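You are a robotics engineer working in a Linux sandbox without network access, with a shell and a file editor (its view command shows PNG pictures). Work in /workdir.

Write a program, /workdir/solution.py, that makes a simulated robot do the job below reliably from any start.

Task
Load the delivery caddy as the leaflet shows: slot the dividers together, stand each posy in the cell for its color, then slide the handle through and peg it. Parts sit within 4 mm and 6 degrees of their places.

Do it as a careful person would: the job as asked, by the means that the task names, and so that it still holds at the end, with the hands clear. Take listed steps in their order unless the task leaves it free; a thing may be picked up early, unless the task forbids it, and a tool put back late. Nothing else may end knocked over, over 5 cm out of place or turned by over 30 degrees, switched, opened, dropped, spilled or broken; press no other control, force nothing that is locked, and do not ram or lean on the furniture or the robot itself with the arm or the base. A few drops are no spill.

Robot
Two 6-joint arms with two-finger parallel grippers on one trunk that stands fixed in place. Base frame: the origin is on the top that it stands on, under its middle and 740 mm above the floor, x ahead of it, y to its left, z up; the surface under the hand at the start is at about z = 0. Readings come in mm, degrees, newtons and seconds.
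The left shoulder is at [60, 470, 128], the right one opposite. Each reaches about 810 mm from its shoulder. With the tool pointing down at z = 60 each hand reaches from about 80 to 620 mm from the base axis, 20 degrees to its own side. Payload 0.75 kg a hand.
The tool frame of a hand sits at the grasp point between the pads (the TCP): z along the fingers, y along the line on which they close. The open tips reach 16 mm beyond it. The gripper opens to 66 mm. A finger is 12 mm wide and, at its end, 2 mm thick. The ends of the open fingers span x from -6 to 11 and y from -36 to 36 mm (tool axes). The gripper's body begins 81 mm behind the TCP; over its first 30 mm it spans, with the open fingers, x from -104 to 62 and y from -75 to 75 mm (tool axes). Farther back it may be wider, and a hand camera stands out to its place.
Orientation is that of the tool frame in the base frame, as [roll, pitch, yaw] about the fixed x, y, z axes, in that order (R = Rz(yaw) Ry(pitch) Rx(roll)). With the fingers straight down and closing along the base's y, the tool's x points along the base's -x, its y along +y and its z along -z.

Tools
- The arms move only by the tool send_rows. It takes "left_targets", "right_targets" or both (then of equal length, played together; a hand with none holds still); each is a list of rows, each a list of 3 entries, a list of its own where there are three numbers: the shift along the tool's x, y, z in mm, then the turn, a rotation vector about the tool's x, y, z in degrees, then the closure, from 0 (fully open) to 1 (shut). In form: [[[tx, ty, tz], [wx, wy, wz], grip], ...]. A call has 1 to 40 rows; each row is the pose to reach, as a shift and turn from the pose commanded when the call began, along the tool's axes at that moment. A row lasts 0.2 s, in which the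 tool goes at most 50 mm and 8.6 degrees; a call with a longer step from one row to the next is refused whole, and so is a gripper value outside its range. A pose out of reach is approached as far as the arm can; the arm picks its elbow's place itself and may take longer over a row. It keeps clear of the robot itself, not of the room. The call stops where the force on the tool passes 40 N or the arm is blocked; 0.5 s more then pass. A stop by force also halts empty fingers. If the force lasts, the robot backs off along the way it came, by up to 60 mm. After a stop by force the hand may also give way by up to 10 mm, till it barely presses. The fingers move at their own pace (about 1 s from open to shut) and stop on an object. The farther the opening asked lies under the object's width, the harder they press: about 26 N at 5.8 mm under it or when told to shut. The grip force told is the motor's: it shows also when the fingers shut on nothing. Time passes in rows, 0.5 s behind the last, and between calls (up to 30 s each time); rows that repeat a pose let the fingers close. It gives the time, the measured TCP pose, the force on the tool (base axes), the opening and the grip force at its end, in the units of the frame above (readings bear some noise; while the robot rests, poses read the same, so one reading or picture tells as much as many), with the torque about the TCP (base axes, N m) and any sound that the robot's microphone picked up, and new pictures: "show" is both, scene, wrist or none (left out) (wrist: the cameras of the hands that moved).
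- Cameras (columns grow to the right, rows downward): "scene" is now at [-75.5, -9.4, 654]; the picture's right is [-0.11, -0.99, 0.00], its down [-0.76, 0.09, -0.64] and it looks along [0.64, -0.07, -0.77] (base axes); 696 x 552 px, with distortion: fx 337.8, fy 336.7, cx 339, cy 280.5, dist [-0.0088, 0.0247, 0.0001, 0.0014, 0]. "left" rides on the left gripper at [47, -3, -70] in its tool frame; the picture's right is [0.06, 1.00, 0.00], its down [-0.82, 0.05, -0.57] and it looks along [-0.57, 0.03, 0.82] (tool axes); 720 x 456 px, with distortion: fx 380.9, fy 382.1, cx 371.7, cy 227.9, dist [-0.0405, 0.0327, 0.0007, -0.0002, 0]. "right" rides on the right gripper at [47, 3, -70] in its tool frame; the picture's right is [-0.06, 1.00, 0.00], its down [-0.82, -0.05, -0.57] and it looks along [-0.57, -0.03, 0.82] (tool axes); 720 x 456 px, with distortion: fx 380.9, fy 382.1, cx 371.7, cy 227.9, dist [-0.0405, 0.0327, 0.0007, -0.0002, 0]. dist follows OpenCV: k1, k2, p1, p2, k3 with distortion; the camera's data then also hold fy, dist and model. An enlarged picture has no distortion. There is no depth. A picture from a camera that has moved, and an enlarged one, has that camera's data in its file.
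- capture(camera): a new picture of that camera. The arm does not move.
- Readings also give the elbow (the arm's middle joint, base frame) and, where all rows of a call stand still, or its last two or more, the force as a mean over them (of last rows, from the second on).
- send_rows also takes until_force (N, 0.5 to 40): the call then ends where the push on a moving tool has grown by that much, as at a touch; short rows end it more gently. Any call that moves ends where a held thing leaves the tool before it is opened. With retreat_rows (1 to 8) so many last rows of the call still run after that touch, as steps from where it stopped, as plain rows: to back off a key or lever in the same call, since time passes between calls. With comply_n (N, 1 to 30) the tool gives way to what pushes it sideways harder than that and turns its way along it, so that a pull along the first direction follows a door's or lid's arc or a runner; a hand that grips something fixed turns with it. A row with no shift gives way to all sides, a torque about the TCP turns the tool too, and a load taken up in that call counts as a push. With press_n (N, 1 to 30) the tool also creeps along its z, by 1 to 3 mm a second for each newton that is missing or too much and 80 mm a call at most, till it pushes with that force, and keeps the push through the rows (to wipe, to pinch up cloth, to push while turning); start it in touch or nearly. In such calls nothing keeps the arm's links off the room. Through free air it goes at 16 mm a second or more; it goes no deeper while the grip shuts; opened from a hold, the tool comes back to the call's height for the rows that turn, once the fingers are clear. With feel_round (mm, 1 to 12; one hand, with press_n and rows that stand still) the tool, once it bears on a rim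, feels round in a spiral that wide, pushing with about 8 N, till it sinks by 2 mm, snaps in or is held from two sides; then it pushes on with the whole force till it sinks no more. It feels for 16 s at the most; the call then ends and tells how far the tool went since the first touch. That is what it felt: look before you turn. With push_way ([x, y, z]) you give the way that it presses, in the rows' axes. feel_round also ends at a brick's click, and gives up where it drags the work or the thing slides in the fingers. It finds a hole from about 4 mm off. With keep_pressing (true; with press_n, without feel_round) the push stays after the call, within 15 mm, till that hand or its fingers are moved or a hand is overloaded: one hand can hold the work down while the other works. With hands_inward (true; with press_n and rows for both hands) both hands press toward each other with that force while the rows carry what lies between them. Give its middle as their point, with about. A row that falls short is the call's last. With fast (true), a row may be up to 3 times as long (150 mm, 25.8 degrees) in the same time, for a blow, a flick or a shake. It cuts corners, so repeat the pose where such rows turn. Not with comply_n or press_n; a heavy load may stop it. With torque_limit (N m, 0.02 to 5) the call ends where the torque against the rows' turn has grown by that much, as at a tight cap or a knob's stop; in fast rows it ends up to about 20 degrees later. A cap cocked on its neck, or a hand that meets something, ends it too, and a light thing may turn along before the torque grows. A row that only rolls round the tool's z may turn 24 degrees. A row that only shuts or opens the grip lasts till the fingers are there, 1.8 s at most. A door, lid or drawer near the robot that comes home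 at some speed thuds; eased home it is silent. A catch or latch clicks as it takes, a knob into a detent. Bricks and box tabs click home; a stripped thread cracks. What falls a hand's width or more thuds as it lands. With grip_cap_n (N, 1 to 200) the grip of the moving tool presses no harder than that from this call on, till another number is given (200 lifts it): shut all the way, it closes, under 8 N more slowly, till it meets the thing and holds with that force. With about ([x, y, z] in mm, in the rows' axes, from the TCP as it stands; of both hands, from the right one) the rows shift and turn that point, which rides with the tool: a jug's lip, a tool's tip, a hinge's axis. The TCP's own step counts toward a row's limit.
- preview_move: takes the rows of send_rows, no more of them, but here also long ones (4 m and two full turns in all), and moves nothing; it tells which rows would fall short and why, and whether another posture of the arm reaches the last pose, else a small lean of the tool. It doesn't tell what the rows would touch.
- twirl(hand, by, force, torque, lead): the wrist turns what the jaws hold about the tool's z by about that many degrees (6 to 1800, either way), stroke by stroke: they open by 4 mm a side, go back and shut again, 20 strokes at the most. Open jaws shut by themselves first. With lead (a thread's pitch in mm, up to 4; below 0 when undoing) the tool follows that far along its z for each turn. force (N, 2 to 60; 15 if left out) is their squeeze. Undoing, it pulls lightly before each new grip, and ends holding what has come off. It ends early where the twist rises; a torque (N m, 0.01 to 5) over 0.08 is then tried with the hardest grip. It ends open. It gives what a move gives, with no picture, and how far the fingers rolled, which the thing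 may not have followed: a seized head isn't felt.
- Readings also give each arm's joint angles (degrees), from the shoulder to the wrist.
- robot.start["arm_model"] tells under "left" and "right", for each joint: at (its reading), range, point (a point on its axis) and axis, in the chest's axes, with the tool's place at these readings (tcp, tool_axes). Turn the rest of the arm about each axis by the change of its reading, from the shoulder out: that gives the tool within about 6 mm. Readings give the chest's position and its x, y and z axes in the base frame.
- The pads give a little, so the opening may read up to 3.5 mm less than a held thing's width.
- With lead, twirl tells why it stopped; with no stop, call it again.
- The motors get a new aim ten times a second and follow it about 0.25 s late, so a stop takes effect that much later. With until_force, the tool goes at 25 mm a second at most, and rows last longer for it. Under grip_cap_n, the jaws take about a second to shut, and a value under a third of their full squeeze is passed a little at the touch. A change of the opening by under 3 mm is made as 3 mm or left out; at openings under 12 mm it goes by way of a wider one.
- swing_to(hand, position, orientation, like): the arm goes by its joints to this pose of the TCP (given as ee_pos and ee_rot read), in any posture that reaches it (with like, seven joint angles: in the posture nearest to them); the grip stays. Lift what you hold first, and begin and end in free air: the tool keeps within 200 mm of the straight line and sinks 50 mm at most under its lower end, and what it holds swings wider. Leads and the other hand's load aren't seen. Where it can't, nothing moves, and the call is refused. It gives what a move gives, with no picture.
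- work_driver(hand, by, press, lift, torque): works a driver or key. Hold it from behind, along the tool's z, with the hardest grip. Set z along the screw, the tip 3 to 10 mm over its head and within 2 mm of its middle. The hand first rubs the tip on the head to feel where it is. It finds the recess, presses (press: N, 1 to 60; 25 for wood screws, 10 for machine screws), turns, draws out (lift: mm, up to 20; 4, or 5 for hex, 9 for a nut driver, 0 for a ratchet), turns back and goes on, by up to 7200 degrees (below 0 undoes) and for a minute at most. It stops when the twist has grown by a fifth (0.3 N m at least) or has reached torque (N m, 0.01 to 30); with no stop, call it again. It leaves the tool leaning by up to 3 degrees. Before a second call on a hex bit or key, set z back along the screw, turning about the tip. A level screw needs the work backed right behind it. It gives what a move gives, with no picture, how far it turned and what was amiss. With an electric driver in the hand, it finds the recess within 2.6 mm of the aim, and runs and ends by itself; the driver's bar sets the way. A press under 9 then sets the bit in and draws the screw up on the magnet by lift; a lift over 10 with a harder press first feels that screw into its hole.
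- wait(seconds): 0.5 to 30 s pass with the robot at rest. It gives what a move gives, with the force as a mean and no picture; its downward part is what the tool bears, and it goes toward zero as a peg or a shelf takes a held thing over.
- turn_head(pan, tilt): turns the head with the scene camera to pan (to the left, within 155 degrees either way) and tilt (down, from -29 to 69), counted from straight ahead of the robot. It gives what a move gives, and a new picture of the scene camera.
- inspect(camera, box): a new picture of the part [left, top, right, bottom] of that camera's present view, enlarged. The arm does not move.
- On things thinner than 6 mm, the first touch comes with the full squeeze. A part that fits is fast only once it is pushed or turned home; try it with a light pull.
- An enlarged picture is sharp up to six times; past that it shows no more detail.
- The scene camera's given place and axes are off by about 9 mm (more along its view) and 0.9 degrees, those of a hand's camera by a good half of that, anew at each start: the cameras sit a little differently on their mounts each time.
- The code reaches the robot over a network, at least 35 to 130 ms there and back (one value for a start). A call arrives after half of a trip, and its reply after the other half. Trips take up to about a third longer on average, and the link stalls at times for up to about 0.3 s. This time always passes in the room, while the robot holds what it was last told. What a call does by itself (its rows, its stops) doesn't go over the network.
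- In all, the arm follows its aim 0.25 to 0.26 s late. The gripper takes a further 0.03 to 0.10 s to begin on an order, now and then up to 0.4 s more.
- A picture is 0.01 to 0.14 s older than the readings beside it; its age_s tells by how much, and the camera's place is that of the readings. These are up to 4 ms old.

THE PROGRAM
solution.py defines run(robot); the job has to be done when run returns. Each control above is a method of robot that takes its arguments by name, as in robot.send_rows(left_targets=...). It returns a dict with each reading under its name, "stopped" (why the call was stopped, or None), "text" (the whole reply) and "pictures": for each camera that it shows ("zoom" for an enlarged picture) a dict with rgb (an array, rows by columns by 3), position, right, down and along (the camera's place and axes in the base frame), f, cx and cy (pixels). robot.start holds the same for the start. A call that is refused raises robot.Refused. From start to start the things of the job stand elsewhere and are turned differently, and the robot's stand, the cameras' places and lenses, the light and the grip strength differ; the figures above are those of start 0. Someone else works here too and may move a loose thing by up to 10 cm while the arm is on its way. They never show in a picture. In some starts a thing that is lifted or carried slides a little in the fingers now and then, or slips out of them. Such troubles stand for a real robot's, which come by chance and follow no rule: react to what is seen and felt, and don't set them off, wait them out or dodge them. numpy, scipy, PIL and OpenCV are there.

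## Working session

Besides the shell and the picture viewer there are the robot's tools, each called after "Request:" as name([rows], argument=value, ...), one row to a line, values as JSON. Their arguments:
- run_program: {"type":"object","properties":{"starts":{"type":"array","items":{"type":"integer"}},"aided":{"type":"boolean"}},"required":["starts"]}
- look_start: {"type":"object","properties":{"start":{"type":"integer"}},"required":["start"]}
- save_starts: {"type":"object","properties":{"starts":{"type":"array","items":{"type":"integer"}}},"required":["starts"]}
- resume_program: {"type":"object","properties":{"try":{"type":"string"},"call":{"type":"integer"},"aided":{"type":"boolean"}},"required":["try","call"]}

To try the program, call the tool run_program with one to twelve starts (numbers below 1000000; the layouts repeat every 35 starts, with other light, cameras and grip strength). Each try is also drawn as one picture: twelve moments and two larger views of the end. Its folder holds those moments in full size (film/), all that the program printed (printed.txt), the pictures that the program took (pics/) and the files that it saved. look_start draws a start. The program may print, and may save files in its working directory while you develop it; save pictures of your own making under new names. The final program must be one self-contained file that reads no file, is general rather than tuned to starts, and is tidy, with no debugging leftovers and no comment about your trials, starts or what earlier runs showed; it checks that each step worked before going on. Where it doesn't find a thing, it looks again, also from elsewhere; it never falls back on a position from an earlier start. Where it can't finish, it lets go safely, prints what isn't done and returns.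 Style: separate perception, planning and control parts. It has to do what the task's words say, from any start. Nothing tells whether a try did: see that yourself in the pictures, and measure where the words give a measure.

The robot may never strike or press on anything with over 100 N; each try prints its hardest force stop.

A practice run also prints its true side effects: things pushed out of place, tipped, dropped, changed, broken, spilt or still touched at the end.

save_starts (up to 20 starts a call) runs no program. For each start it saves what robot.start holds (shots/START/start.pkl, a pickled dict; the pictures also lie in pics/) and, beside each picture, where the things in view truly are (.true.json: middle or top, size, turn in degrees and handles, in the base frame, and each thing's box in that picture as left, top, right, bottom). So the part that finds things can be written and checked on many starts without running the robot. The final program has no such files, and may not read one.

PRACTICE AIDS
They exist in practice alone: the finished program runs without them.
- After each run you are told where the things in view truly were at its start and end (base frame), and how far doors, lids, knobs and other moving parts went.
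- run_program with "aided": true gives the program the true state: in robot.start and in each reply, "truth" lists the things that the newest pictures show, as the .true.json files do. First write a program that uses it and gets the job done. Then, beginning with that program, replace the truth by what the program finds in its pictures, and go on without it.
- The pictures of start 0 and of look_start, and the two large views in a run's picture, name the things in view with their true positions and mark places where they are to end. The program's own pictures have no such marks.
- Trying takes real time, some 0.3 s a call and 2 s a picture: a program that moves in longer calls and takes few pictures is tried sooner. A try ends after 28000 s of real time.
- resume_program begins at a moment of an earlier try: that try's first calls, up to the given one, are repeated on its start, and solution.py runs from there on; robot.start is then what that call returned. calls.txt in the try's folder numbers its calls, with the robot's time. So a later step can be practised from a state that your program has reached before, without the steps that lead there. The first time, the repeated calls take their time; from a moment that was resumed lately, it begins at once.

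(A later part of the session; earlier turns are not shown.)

View /workdir/runs/042_start2049/film.png

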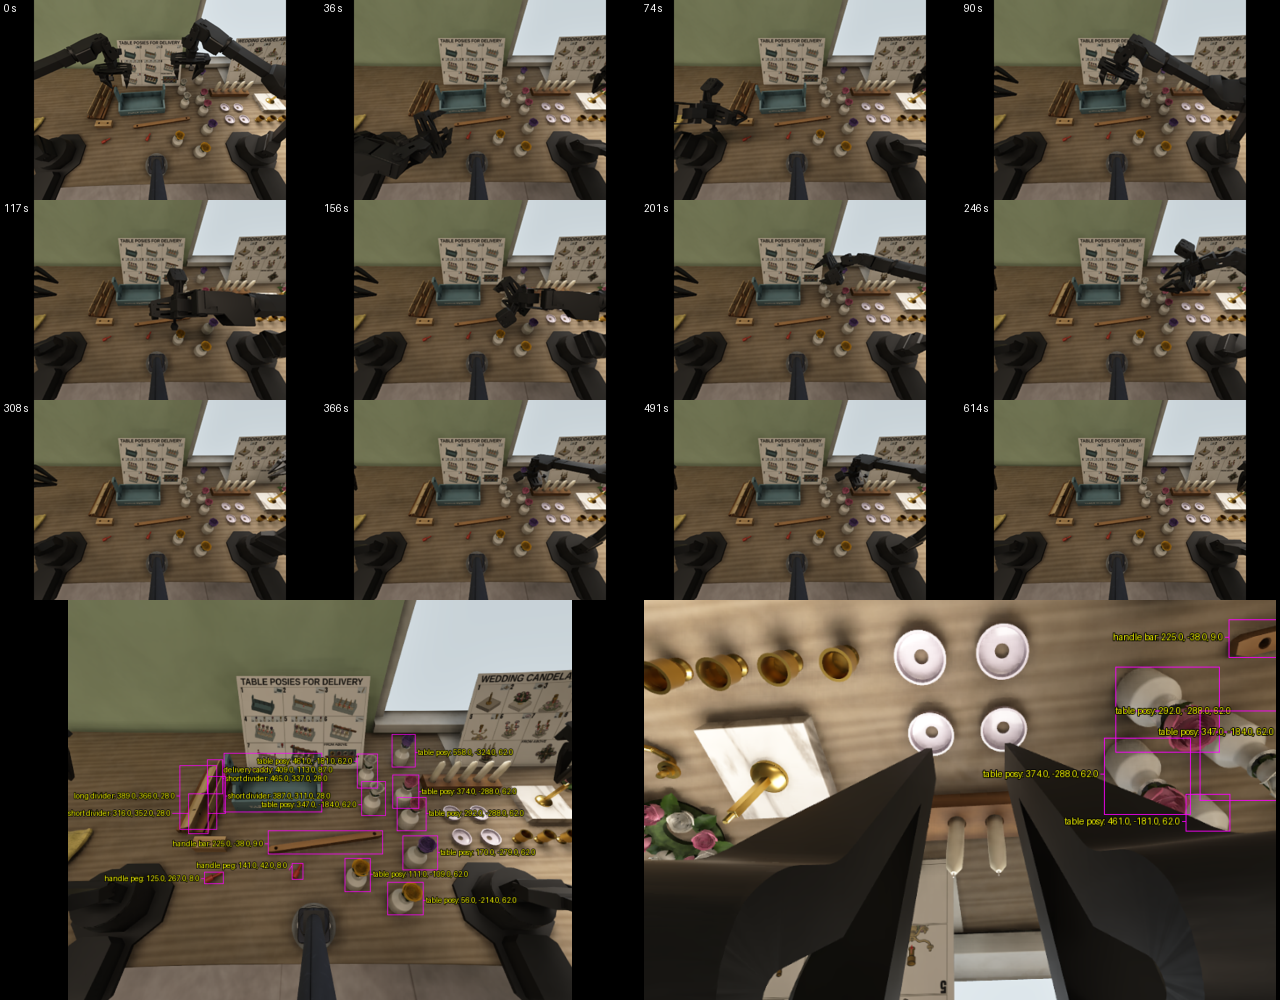

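```bash
cd /workdir && ls dev dev/src && wc -l dev/src/* && sed -n 1,520p solution.py
```

```text
dev:
__pycache__
_e.py
_t.py
a.png
build.py
c1.py
c2.py
c3.py
c4.py
c5.py
cache
cal.pkl
data.py
dbg.py
e1.py
e2.py
e3.py
e4.py
e5.py
ed.py
ev.py
f1.py
f2.py
f3.py
f4.py
f5.py
fin.py
g1.py
g2.py
h1.py
h2.py
h3.py
h4.py
h5.py
h6.py
h7.py
inj1.py
inj2.py
inj3.py
inj4.py
kin.py
m.png
m1.png
m1.txt
m2.txt
meas.py
mk.sh
mock.py
mont.py
mv.py
old_sol.py
p0.py
p1.py
p2.py
p3.py
p4.py
p5.py
p6.py
p7.py
p8.py
p9.py
q1.py
q2.py
q3.py
q4.py
q5.py
q6.py
q7.py
qs.py
r1.py
r2.py
r3.py
r4.py
s1.py
selfc.pkl
sol.py
src
summ.py
t1.py
t2.py
t3.py
tints.pkl
tr.py
trace.py
u1.py
u2.py
u3.py
u4.pkl
u4.py
u5.py
u6.py
u7.py
v1_clean.py
v2_clean.py
v3_clean.py
v4_clean.py
v4a_clean.py
vis.py
x2.py
x3.py
x4.py
xlib.py

dev/src:
a_geometry.py
b_kit.py
c_robot.py
d_vision.py
e_calib.py
f_detect.py
f_find.py
f_scene.py
g_plan.py
h_control.py
i_job.py
   204 dev/src/a_geometry.py
   130 dev/src/b_kit.py
   138 dev/src/c_robot.py
   215 dev/src/d_vision.py
    47 dev/src/e_calib.py
    67 dev/src/f_detect.py
   136 dev/src/f_find.py
   230 dev/src/f_scene.py
   429 dev/src/g_plan.py
   249 dev/src/h_control.py
   327 dev/src/i_job.py
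  2172 total
"""Loads the delivery caddy: dividers, posies, handle bar and pegs, in the leaflet's order.

Lengths are in mm and angles in degrees. Poses are 4x4 matrices in the world frame, which is the
base frame as the scene camera sees it, levelled so that the table is at z = 0.
"""
import itertools
from collections import namedtuple
from contextlib import suppress

import cv2
import numpy as np
from numpy.linalg import inv, norm
from scipy.ndimage import distance_transform_edt, map_coordinates
from scipy.optimize import least_squares
from scipy.sparse.csgraph import dijkstra
from scipy.spatial import ConvexHull
from scipy.spatial.transform import Rotation

# ======================================================================================
# Geometry
# ======================================================================================
X, Y, Z = np.eye(3)
HANDS = ("left", "right")


class Setback(Exception):
    """A step did not go as planned; the scene has to be looked at again."""


def unit(v):
    v = np.asarray(v, float)
    return v / (norm(v, axis=-1, keepdims=True) + 1e-12)


def shift(*offset):
    pose = np.eye(4)
    pose[:3, 3] = np.ravel(offset)
    return pose


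def turn(vector):
    pose = np.eye(4)
    pose[:3, :3] = cv2.Rodrigues(np.radians(np.asarray(vector, float)))[0]
    return pose


def turn_of(pose):
    return Rotation.from_matrix(pose[..., :3, :3]).as_rotvec(degrees=True)


def twist(six):
    """The pose for a shift (first three numbers) and a rotation vector (last three)."""
    return shift(six[:3]) @ turn(six[3:])


def twist_of(pose):
    return np.concatenate([pose[..., :3, 3], turn_of(pose)], axis=-1)


def apply(pose, points):
    """The points moved by a pose, or by each of many poses."""
    offset = pose[:3, 3] if pose.ndim == 2 else pose[..., None, :3, 3]
    return np.asarray(points, float) @ np.swapaxes(pose[..., :3, :3], -1, -2) + offset


def flat_pose(x, y, yaw=0.0, z=0.0):
    return shift(x, y, z) @ turn(Z * yaw)


def heading(v):
    return np.degrees(np.arctan2(v[1], v[0]))


def between(a, b, fractions):
    """Poses on the straight way from pose a to pose b."""
    way, spin = b[:3, 3] - a[:3, 3], turn_of(inv(a) @ b)
    return np.array([shift(way * f) @ a @ turn(spin * f) for f in fractions])


def prism(polygon, axis, low, high):
    """Corners of a polygon that is drawn out along an axis."""
    return np.vstack([np.insert(np.array(polygon, float), axis, v, 1) for v in (low, high)])


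def cuboid(x0, x1, y0, y1, z0, z1):
    return prism([(x0, y0), (x1, y0), (x1, y1), (x0, y1)], 2, z0, z1)


def prism_edges(corners):
    n = len(corners) // 2
    rims = [(corners[k + i], corners[k + (i + 1) % n]) for k in (0, n) for i in range(n)]
    return rims + [(corners[i], corners[i + n]) for i in range(n)]


def mirrored(half):
    """A polygon from its half with positive first coordinates."""
    return list(half) + [(-a, b) for a, b in reversed(half)]


def circle(radius, z, n=24):
    a = np.arange(n) * 2 * np.pi / n
    return np.c_[radius * np.cos(a), radius * np.sin(a), np.full(n, float(z))]


def ring_edges(points):
    return list(zip(points, np.roll(points, 1, axis=0)))


class Shape:
    """A rigid model: edges for the cameras, convex pieces that hide what is behind them, and
    blocks (while it stands) and balls (x, y, z, radius; while it moves) for keeping clear."""

    def __init__(self, edges, pieces, blocks=(), balls=(), spacing=3.0):
        self.edges = np.reshape(edges, (-1, 2, 3)).astype(float)
        points, tangents = [np.zeros((0, 3))], [np.zeros((0, 3))]
        for a, b in self.edges:
            n = max(1, int(norm(b - a) / spacing))
            points.append(a + np.outer((np.arange(n) + 0.5) / n, b - a))
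            tangents.append(np.tile(unit(b - a), (n, 1)))
        self.points, self.tangents = np.vstack(points), np.vstack(tangents)
        self.pieces = pieces
        self.corners = np.vstack(pieces)
        self.planes = [np.unique(ConvexHull(p).equations.round(4), axis=0) for p in pieces]
        self.blocks, self.balls = np.array(blocks, float), np.array(balls, float)
        reach = self.blocks[:, 3:6] + self.blocks[:, 6:7] * [1, 1, 0] + self.blocks[:, 7:]
        self.low, self.high = (self.blocks[:, :3] - reach).min(0), (self.blocks[:, :3] + reach).max(0)

    def distance(self, points):
        """How far points of its own frame are from the shape; negative inside."""
        def join(a, b):
            return np.hypot(np.maximum(a, 0), np.maximum(b, 0)) + np.minimum(np.maximum(a, b), 0)
        x, y, z = np.moveaxis(np.abs(points[:, None] - self.blocks[:, :3]) - self.blocks[:, 3:6], -1, 0)
        return (join(join(x, y) - self.blocks[:, 6], z) - self.blocks[:, 7]).min(1)

    def edges_from(self, eye):
        return self.points, self.tangents

    def hides(self, points, eye, grown=-0.15):
        """Which points are hidden from the eye; all in the shape's own frame."""
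        hidden = np.zeros(len(points), bool)
        for planes in self.planes:
            height = points @ planes[:, :3].T + planes[:, 3] - grown
            slope = (eye - points) @ planes[:, :3].T
            slope[np.abs(slope) < 1e-9] = 1e-9
            crossing = -height / slope
            enters = np.where(slope < 0, crossing, 0).max(1).clip(0, None)
            leaves = np.where(slope > 0, crossing, 1).min(1).clip(None, 1)
            hidden |= enters < leaves
        return hidden


class TurnedShape(Shape):
    """A shape that is round about its z axis. Its contour and the profiles of its pieces are lists
    of (radius, z). The cameras see its outline, and the rims at the sharp corners of its contour."""

    def __init__(self, contour, sharp, profiles, blocks, balls, spacing):
        pieces = [np.vstack([circle(r, z, 16) for r, z in profile]) for profile in profiles]
        super().__init__([], pieces, blocks, balls)
        self.contour, self.sharp, self.spacing = contour, sharp, spacing

    def edges_from(self, eye):
        points, tangents, spans = [], [], []
        for (r0, z0), (r1, z1) in zip(self.contour, self.contour[1:]):
            cosine = (r0 + (r1 - r0) / (z1 - z0 + 1e-9) * (eye[2] - z0)) / (norm(eye[:2]) + 1e-9)
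            spans.append(np.arccos(np.clip(cosine, -1, 1)))     # how far round this flank faces the eye
            for a in (spans[-1], -spans[-1]) if abs(cosine) < 1 else ():
                out = np.array([np.cos(a), np.sin(a), 0])
                start, way = r0 * out + z0 * Z, (r1 - r0) * out + (z1 - z0) * Z
                n = max(1, int(norm(way) / self.spacing))
                points.append(start + np.outer((np.arange(n) + 0.5) / n, way))
                tangents.append(np.tile(unit(way), (n, 1)))
        for (r, z), below, above in zip(self.contour[1:], spans, spans[1:]):
            rim = circle(r, z, int(6.3 * r / self.spacing))
            around = np.abs(np.arctan2(rim[:, 1], rim[:, 0])).clip(1e-6, 3.14)
            points.append(rim[((around < below) != (around < above)) | ((r, z) in self.sharp)])
            tangents.append(np.cross(Z, points[-1]) / r)
        toward = turn(Z * heading(eye))
        return apply(toward, np.vstack(points)), apply(toward, np.vstack(tangents))


def block(*limits):
    """Middle, half sizes, and by how much it is rounded out sideways and all round."""
    low, high = np.array(limits[::2], float), np.array(limits[1::2], float)
    return np.r_[(low + high) / 2, np.abs(high - low) / 2, 0, 0]


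def drum(radius, z0, z1):
    return np.r_[block(0, 0, 0, 0, z0, z1)[:6], radius, 0]


def globe(radius, z):
    return np.r_[block(0, 0, 0, 0, z, z)[:7], radius]


def fill(limits, radius, spacing):
    """Balls in a cuboid, the outer ones touching its faces."""
    spans = [sorted(limits[i:i + 2]) for i in (0, 2, 4)]
    ticks = [np.linspace(a + radius, b - radius, int(np.ceil((b - a - 2 * radius) / spacing)) + 1)
             if b - a > 2 * radius else [(a + b) / 2] for a, b in spans]
    return [(*centre, radius) for centre in itertools.product(*ticks)]


def boxy_shape(boxes, balls=()):
    return Shape([], [cuboid(*b) for b in boxes], [block(*b) for b in boxes], balls)


# ======================================================================================
# The kit. The caddy's frame has x along it to the robot's right and y across it, away.
# ======================================================================================
FLOOR = 10.0                    # top of the caddy's floor
RIM = 57.0                      # top of its long walls
POST_INNER, POST_OUTER, POST_TOP = 126.0, 136.0, 174.0
EYE = 131.0                     # from the caddy's middle to that of a post's eye
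WEDGED = 8.5                    # the angle by which the bar can tip in one eye
PITCH = 63.0                    # from one short divider to the next
ROW = 31.5                      # from the long divider to the middle of a cell
HANDLE_HEIGHT = 152.0
DIVIDER_HEIGHT = 44.0
BAR_HALF, PEG_HOLE = 168.0, 146.0
SHANK = 26.0
POSY_HEIGHT = 124.0


def caddy_shape():
    edges, pieces, blocks = [], [cuboid(-136, 136, -70, 70, 0, FLOOR)], [block(-136, 136, -70, 70, 0, FLOOR)]
    outline = [(70, 2), (70, RIM), (20, 77), (20, 168), (14, POST_TOP)]
    eye = 9.75
    low, high = HANDLE_HEIGHT - eye, HANDLE_HEIGHT + eye
    for s in (1, -1):
        a, b = s * POST_INNER, s * POST_OUTER
        edges += prism_edges(prism(mirrored(outline), 0, a, b)) + prism_edges(cuboid(a, b, -eye, eye, low, high))
        pieces += [prism(mirrored(outline[:3]), 0, a, b), prism(mirrored([(20, high)] + outline[3:]), 0, a, b),
                   cuboid(a, b, -20, 20, 50, low), cuboid(a, b, eye, 20, 50, 168), cuboid(a, b, -eye, -20, 50, 168),
                   cuboid(-136, 136, s * 62, s * 70, 0, RIM - 0.5)]
        edges += [((-126, s * y, z), (126, s * y, z)) for y, z in ((70, 2), (70, RIM - 0.5), (62, RIM - 0.5), (62, FLOOR))]
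        edges += [((a, -62, FLOOR), (a, 62, FLOOR))] + [((a, y, FLOOR), (a, y, RIM)) for y in (62, -62)]
        blocks += [block(a, b, -20, 20, 0, POST_TOP), block(a, b, -70, 70, 0, 66), block(a, b, -45, 45, 0, 77),
                   block(-136, 136, s * 62, s * 70, 0, RIM)]
    return Shape(edges, pieces, blocks)


def divider_shape(half, notches, up):
    """Its frame is in the middle of the lower edge, x along it. Notches open upward or downward."""
    notched = [(x + dx, z) for x in notches
               for dx, z in ((-4.6, 44), (-2.6, 40), (-2.6, 22), (2.6, 22), (2.6, 40), (4.6, 44))]
    outline = [(x, z if up else 44 - z) for x, z in [(half, 0), (-half, 0), (-half, 44)] + notched + [(half, 44)]]
    cuts = [-half - 2.6] + list(notches) + [half + 2.6]
    pieces = [cuboid(a + 2.6, b - 2.6, -2, 2, 0, 44) for a, b in zip(cuts, cuts[1:])]
    pieces.append(cuboid(-half, half, -2, 2, 0 if up else 44, 22))
    balls = [(x, 0, z, 2) for x in np.linspace(2 - half, half - 2, int(half / 6)) for z in (2, 22, 42)]
    return Shape(prism_edges(prism(outline, 1, -2, 2)), pieces, [block(-half, half, -2, 2, 0, 44)], balls, 2.0)


def bar_shape():
    """Its frame is in its middle, x along it, z along the peg holes."""
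    body, tips = (prism(mirrored([(r, -r), (r, r)]), 0, -x, x) for r, x in ((9, BAR_HALF - 9), (6, BAR_HALF)))
    edges = prism_edges(body)[8:] + prism_edges(tips)[:8] + list(zip(body, tips))
    for x, z in itertools.product((PEG_HOLE, -PEG_HOLE), (9, -9)):
        edges += ring_edges(circle(5.3, z) + x * X)
    balls = [(x, y, z, 3) for x in np.linspace(-165, 165, 25) for y in (6, -6) for z in (6, -6)]
    return Shape(edges, [np.vstack([body, tips])], [block(-BAR_HALF, BAR_HALF, -9, 9, -9, 9)], balls)


def peg_shape():
    """Its frame is under the head; the shank points along -z."""
    head, shank = [(7.9, 0), (7.9, 18.7), (6.4, 20)], [(2.1, -SHANK), (3.9, 5.4 - SHANK), (3.9, 0)]
    return TurnedShape([(0, -SHANK), *shank, *head, (0, 20)], head[:1], [head, shank],
                       [drum(8, 0, 20), drum(4, -SHANK, 0)],
                       [(0, 0, 12, 8), (0, 0, 8, 8), (0, 0, -6, 4), (0, 0, -14, 4), (0, 0, -22, 4)], 1.0)


def posy_shape():
    """Its frame is under the vase."""
    body, neck = [(25.5, 0), (26, 3), (26, 43.3), (14, 60.7)], [(14, 60.7), (14, 77.7)]
    lip, rose = [(14, 77.7), (16, 82)], [(14, 82), (21, 100), (22, 114), (15, POSY_HEIGHT)]
    balls = [(0, 0, 27, 26), (0, 0, 66, 16), (0, 0, 103, 21)] + [(*p, 8) for z in (8, 37) for p in circle(18, z, 10)]
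    return TurnedShape([(0, 0), *body, *lip, (0, 82)], lip[1:], [body, neck, lip, rose],
                       [drum(26, 0, 46), drum(19, 0, 54), drum(16, 0, 88), globe(21, 104)], balls, 2.0)


def rack_shape():
    """Its frame is on the table under its middle, x along the grooves."""
    rails = [(38.6, 49.5), (2.6, 33.4), (-33.4, -2.6), (-49.5, -38.6)]
    boxes = [(-135, 135, a, b, 6, 16) for a, b in rails] + [(-135, 135, -49.5, 49.5, 0, 6)]
    pieces = [cuboid(*box) for box in boxes]
    return Shape([e for p in pieces for e in prism_edges(p)], pieces, [block(*box) for box in boxes], spacing=5.0)


def peg_block_shape():
    box = (-45, 45, -17, 17, 0, 34)
    holes = [edge for x in (24, -24) for edge in ring_edges(circle(5, 34, 12) + x * X)]
    return Shape(prism_edges(cuboid(*box)) + holes, [cuboid(*box)], [block(*box)], fill(box, 5, 25))


SHAPES = {"caddy": caddy_shape(), "long divider": divider_shape(125.5, (-PITCH, 0, PITCH), True),
          "short divider": divider_shape(61.5, (0,), False), "bar": bar_shape(), "peg": peg_shape(),
          "posy": posy_shape(), "rack": rack_shape(), "peg block": peg_block_shape()}
PACKING = [("long divider", shift(0, 36, 6))] + [("short divider", shift(x, y, 6)) for x, y in ((-75, 0), (75, 0), (0, -36))]

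BACK_ROW = ("yellow", "pink", "white", "purple")        # from left to right, as on the leaflet
FRONT_ROW = ("pink", "white", "purple", "yellow")

Step = namedtuple("Step", "name kind colour seat")
HANDLE = Step("the handle", "bar", None, shift(0, 0, HANDLE_HEIGHT))
STEPS = (
    [Step("the long divider", "long divider", None, shift(0, 0, FLOOR))]
    + [Step(f"the {name} short divider", "short divider", None, flat_pose(x, 0, 90, FLOOR))
       for name, x in (("right", PITCH), ("middle", 0), ("left", -PITCH))]
    + [Step(f"the {colours[i]} posy of the {name} row", "posy", colours[i], shift((i - 1.5) * PITCH, y, FLOOR))
       for name, colours, y in (("back", BACK_ROW, ROW), ("front", FRONT_ROW, -ROW)) for i in (0, 1, 3, 2)]
    + [HANDLE]
    + [Step(f"the {name} peg", "peg", None, shift(x, 0, HANDLE_HEIGHT + 8.3))
       for name, x in (("left", -PEG_HOLE), ("right", PEG_HOLE))])


class Thing:
    """Something on the table or in a hand, with the pose in which it was last seen, if any."""

    def __init__(self, kind, pose=None, colour=None, shape=None, carrier=None, seat=None):
        self.kind, self.pose, self.colour = kind, pose, colour
        self.shape = shape or SHAPES[kind]
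        self.carrier, self.seat = carrier, seat     # the rack or caddy that it sits in, and its pose there
        self.taken_from = None                      # the pose in which it rested when it was last picked up

    @property
    def position(self):
        return self.pose[:3, 3]

    @property
    def corners(self):
        return apply(self.pose, self.shape.corners)

    def __str__(self):
        return f"{self.colour} {self.kind}" if self.colour else self.kind


# ======================================================================================
# The robot's model
# ======================================================================================
SHOULDER = np.array([60.0, 470.0, 128.0])
UPPER_ARM, FOREARM, HAND = np.array([59.55, 0.0, 300.0]), 300.0, 199.74
FULL_OPENING = 66.0
PAD_X = 2.5                     # the middle of the pads along the tool's x


def finger_shape(side):
    """Its frame is the tool's, shifted by half the opening. Sections: z, x from, x to, y from, y to."""
    sections = np.array([(16, -3, 8, 0, 2), (-42, -24, 23.5, 5.5, 26), (-55, -28, 28, 6.3, 27.5), (-72, -22, 22, 6.5, 27.5)])
    corners = [[(x, side * y, z) for x in (x0, x1) for y in (y0, y1)] for z, x0, x1, y0, y1 in sections]
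    balls, blocks = [], []
    for z in (15, 11, 6, 0, -8, -17, -27, -38, -49, -60):
        x0, x1, y0, y1 = (np.interp(-z, -sections[:, 0], column) for column in sections.T[1:])
        radius = (y1 - y0) / 2
        balls += [(x, side * (y0 + radius), z, radius) for x in np.linspace(x0 + 0.7 * radius, x1 - 0.7 * radius, 3)]
        blocks.append(block(x0, x1, side * y0, side * y1, z - 11, z + 1))
    return Shape([], [np.array(a + b) for a, b in zip(corners, corners[1:])], blocks, balls)


def hand_shape():
    rail, camera, housing = (-23, 27, -75, 75, -104, -73), (20, 62, -11, 11, -94, -70), (-106, -56, -22, 22, -135, -90)
    neck, wrist = (-58, 20, -19, 19, -135, -100), (-28, 28, -28, 28, -215, -135)
    bracket = (-39, -20, -19, 19, -104, -79)
    balls = (fill(rail, 12, 26) + fill(camera, 12, 20) + fill(housing, 15, 22) + fill(bracket, 13, 20)
             + fill(neck, 22, 36) + fill(wrist, 33, 30))
    return boxy_shape([rail, camera, housing, neck, wrist, bracket], balls)


FINGERS = {side: finger_shape(side) for side in (1, -1)}
HAND_BODY = hand_shape()
FOREARM_BODY = boxy_shape([(-26, 26, -50, 50, -25, 70), (-22, 22, -22, 22, 0, 230), (-30, 30, -32, 32, 200, 320)],
                          fill((0, 0, 0, 0, 60, 330), 38, 45))
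UPPER_ARM_BODY = boxy_shape([(-22, 22, -50, 50, -25, 80), (-16, 16, -24, 24, 0, 300), (-22, 80, -48, 48, 250, 325)])
ARM_FOOT = Shape([], [np.vstack([circle(82, z, 16) for z in (0, 90)])], [drum(108, 0, 4), drum(80, 0, 90), drum(60, 0, 260)])
CAMERA_POLE = Shape([], [np.vstack([circle(56, 0), circle(56, 12)]), cuboid(-150, 34, -32, 32, 0, 60)],
                    [drum(54, 0, 12), block(-60, 34, -32, 32, 0, 60), block(-200, 22, -24, 24, 0, 700)])
# Round its feet the robot refuses to put a hand, going by its own readings.
NO_GO = Shape([], ARM_FOOT.pieces, [block(60, 60, y, y, 0, 80) + drum(96, 0, 0) + globe(18, 0) for y in (470, -470)]
              + [block(-60, 34, -32, 32, 0, 60) + globe(12, 0), drum(66, 0, 20)])


def rotations(axis, degrees):
    c, s = np.cos(np.radians(degrees)), np.sin(np.radians(degrees))
    i, j = (axis + 1) % 3, (axis + 2) % 3
    r = np.zeros(np.shape(degrees) + (4, 4)) + np.eye(4)
    r[..., i, i], r[..., j, j], r[..., i, j], r[..., j, i] = c, c, -s, s
    return r


def pointing(yaw=0.0, lean=0.0):
    """Fingers down with the hand's camera looking toward yaw; a lean swings the tips that way."""
    return rotations(2, yaw) @ rotations(1, -np.asarray(lean)) @ np.diag([-1.0, 1, -1, 1])


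def hand_parts(tool, opening):
    fingers = [Thing("finger", tool @ shift(0, side * opening / 2, 0), shape=FINGERS[side]) for side in FINGERS]
    return fingers + [Thing("hand", tool, shape=HAND_BODY)]


class ArmModel:
    """Kinematics of one arm, with what its camera has shown about the errors of the readings.
    Joint angles and poses may come singly or in arrays."""

    SPREAD = np.array([1, 0.5, 0.5, 2.5, 2.5, 1.5, 4, 4, 9, 1, 1, 1, 18, 14, 6, 0.6, 0.6, 1.2])

    def __init__(self, hand, camera_in_tool):
        self.side = 1 if hand == "left" else -1
        self.shoulder = SHOULDER * (1, self.side, 1)
        self.parked = shift(self.shoulder + (150, 0, 180)) @ pointing()
        self.nominal_camera = camera_in_tool
        self.set_errors(np.zeros(18))

    def set_errors(self, errors):
        """Six joint offsets, then the twists of the camera's mount and of the arm's base."""
        self.errors = errors
        self.camera = self.nominal_camera @ twist(errors[6:12])
        self.base = shift(300, 0, 0) @ twist(errors[12:]) @ shift(-300, 0, 0)

    def chain(self, q):
        """Poses of the upper arm, the forearm and the tool as the robot itself reckons them."""
        q = np.moveaxis(np.asarray(q, float), -1, 0)
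        upper = shift(self.shoulder) @ rotations(2, -self.side * q[0]) @ rotations(1, q[1])
        fore = upper @ shift(UPPER_ARM) @ rotations(1, q[2])
        wrist = rotations(2, -self.side * q[3]) @ rotations(1, q[4]) @ rotations(2, -self.side * q[5])
        return upper, fore, fore @ shift(FOREARM * Z) @ wrist @ shift(HAND * Z)

    def solve(self, tool):
        """Joint angles for tool poses as the robot reckons them; NaN where out of reach."""
        w = tool[..., :3, 3] - tool[..., :3, 2] * HAND - self.shoulder
        upper, crank = norm(UPPER_ARM), np.arctan2(UPPER_ARM[0], UPPER_ARM[2])
        cosine = ((w ** 2).sum(-1) - upper ** 2 - FOREARM ** 2) / (2 * upper * FOREARM)
        bend = np.where(np.abs(cosine) <= 1, np.arccos(np.clip(cosine, -1, 1)), np.nan)
        waist = np.degrees(np.arctan2(w[..., 1], w[..., 0]))
        lift = np.degrees(np.arctan2(norm(w[..., :2], axis=-1), w[..., 2]) - crank
                          - np.arctan2(FOREARM * np.sin(bend), upper + FOREARM * cosine))
        bend = np.degrees(bend + crank)
        m = np.swapaxes(rotations(2, waist) @ rotations(1, lift + bend), -1, -2) @ tool
        roll, spin = np.arctan2(m[..., 1, 2], m[..., 0, 2]), np.arctan2(m[..., 2, 1], -m[..., 2, 0])
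        pitch = np.arccos(np.clip(m[..., 2, 2], -1, 1))
        return np.stack([-self.side * waist, lift, bend, *np.degrees([-self.side * roll, pitch, -self.side * spin])], -1)

    def tool(self, q):
        """Where the tool truly is at these joint readings."""
        return self.base @ self.chain(q + self.errors[:6])[2]

    def joints(self, pose):
        """The joint readings at which the tool truly is at the pose."""
        return self.solve(inv(self.base) @ pose) - self.errors[:6]

    def joints_of_picture(self, told_camera):
        return self.solve(told_camera @ inv(self.nominal_camera))

    def parts(self, q, opening):
        """Fingers, hand, forearm and upper arm, each as a thing."""
        upper, fore, tool = (self.base @ link for link in self.chain(q + self.errors[:6]))
        return hand_parts(tool, opening) + [Thing("forearm", fore, shape=FOREARM_BODY),
                                            Thing("upper arm", upper, shape=UPPER_ARM_BODY)]

    def foot(self):
        return Thing("foot", self.base @ shift(self.shoulder * [1, 1, 0]), shape=ARM_FOOT)

    def friction(self, q):
        """Middle and half width of the band of (command - reading) in which each joint rests."""
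        _, fore, tool = self.chain(q)
        out = rotations(2, -self.side * np.asarray(q)[..., 0])[..., :3, 0]
        masses = fore[..., :3, 3], (tool @ [0, 0, -HAND, 1])[..., :3], (tool @ [0, 0, 95 - HAND, 1])[..., :3]
        e, w, g = (((p - self.shoulder) * out).sum(-1) / 100 for p in masses)
        shoulder_load, elbow_load = 0.87 * e + 0.48 * w + 0.74 * g, 0.48 * (w - e) + 0.74 * (g - e)
        middle, half = np.zeros(np.shape(q)), np.ones(np.shape(q)) * [0.17, 0.48, 0.17, 0.16, 0.21, 0.12]
        middle[..., 1], middle[..., 2] = -0.2 - 0.16 * shoulder_load, -0.125 * elbow_load
        half[..., 1] += 0.097 * np.abs(shoulder_load)
        half[..., 2] += 0.092 * np.abs(elbow_load)
        return middle, half


# ======================================================================================
# Perception: pictures, and fitting a shape's edges to them
# ======================================================================================
def told_pose(picture):
    u, _, vt = np.linalg.svd(np.array([picture["right"], picture["down"], picture["along"]]).T)
    pose = shift(picture["position"])
    pose[:3, :3] = u @ vt
    return pose


class View:
    """A picture with its lens and the true pose of its camera."""

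    DIRECTIONS = 8

    def __init__(self, picture, pose):
        self.rgb, self.pose, self.told = np.asarray(picture["rgb"]), pose, told_pose(picture)
        self.size = np.array(self.rgb.shape[1::-1])
        self.focal = np.array([picture["f"], picture.get("fy", picture["f"])])
        self.centre = np.array([picture["cx"], picture["cy"]]) - 0.5
        self.dist = np.array(picture.get("dist", np.zeros(5)), float)
        self.log = cv2.GaussianBlur(np.log(self.rgb.astype(np.float32) + 12), (0, 0), 0.8)
        self.blind = np.zeros(self.rgb.shape[:2], np.uint8)     # where the robot is in the picture
        self.fingers = []       # those that hold a thing, and hide only what is behind them
        self._distances = None

    @property
    def eye(self):
        return self.pose[:3, 3]

    def depth(self, points):
        return (points - self.eye) @ self.pose[:3, 2]

    def project(self, points):
        local = (np.asarray(points, float) - self.eye) @ self.pose[:3, :3]
        x, y = np.moveaxis(local[..., :2] / np.maximum(local[..., 2:], 2), -1, 0)
        r = np.minimum(x * x + y * y, 3)
        k1, k2, p1, p2, k3 = self.dist
        gain = 1 + r * (k1 + r * (k2 + r * k3)) + 2 * p1 * np.clip(y, -2, 2) + 2 * p2 * np.clip(x, -2, 2)
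        return np.stack([x * gain + p2 * r, y * gain + p1 * r], -1) * self.focal + self.centre

    def rays(self, pixels):
        seen = (np.asarray(pixels, float).reshape(-1, 1, 2) - self.centre) / self.focal
        straight = cv2.undistortPoints(seen, np.eye(3), self.dist)[:, 0]
        return unit(np.c_[straight, np.ones(len(straight))]) @ self.pose[:3, :3].T
```

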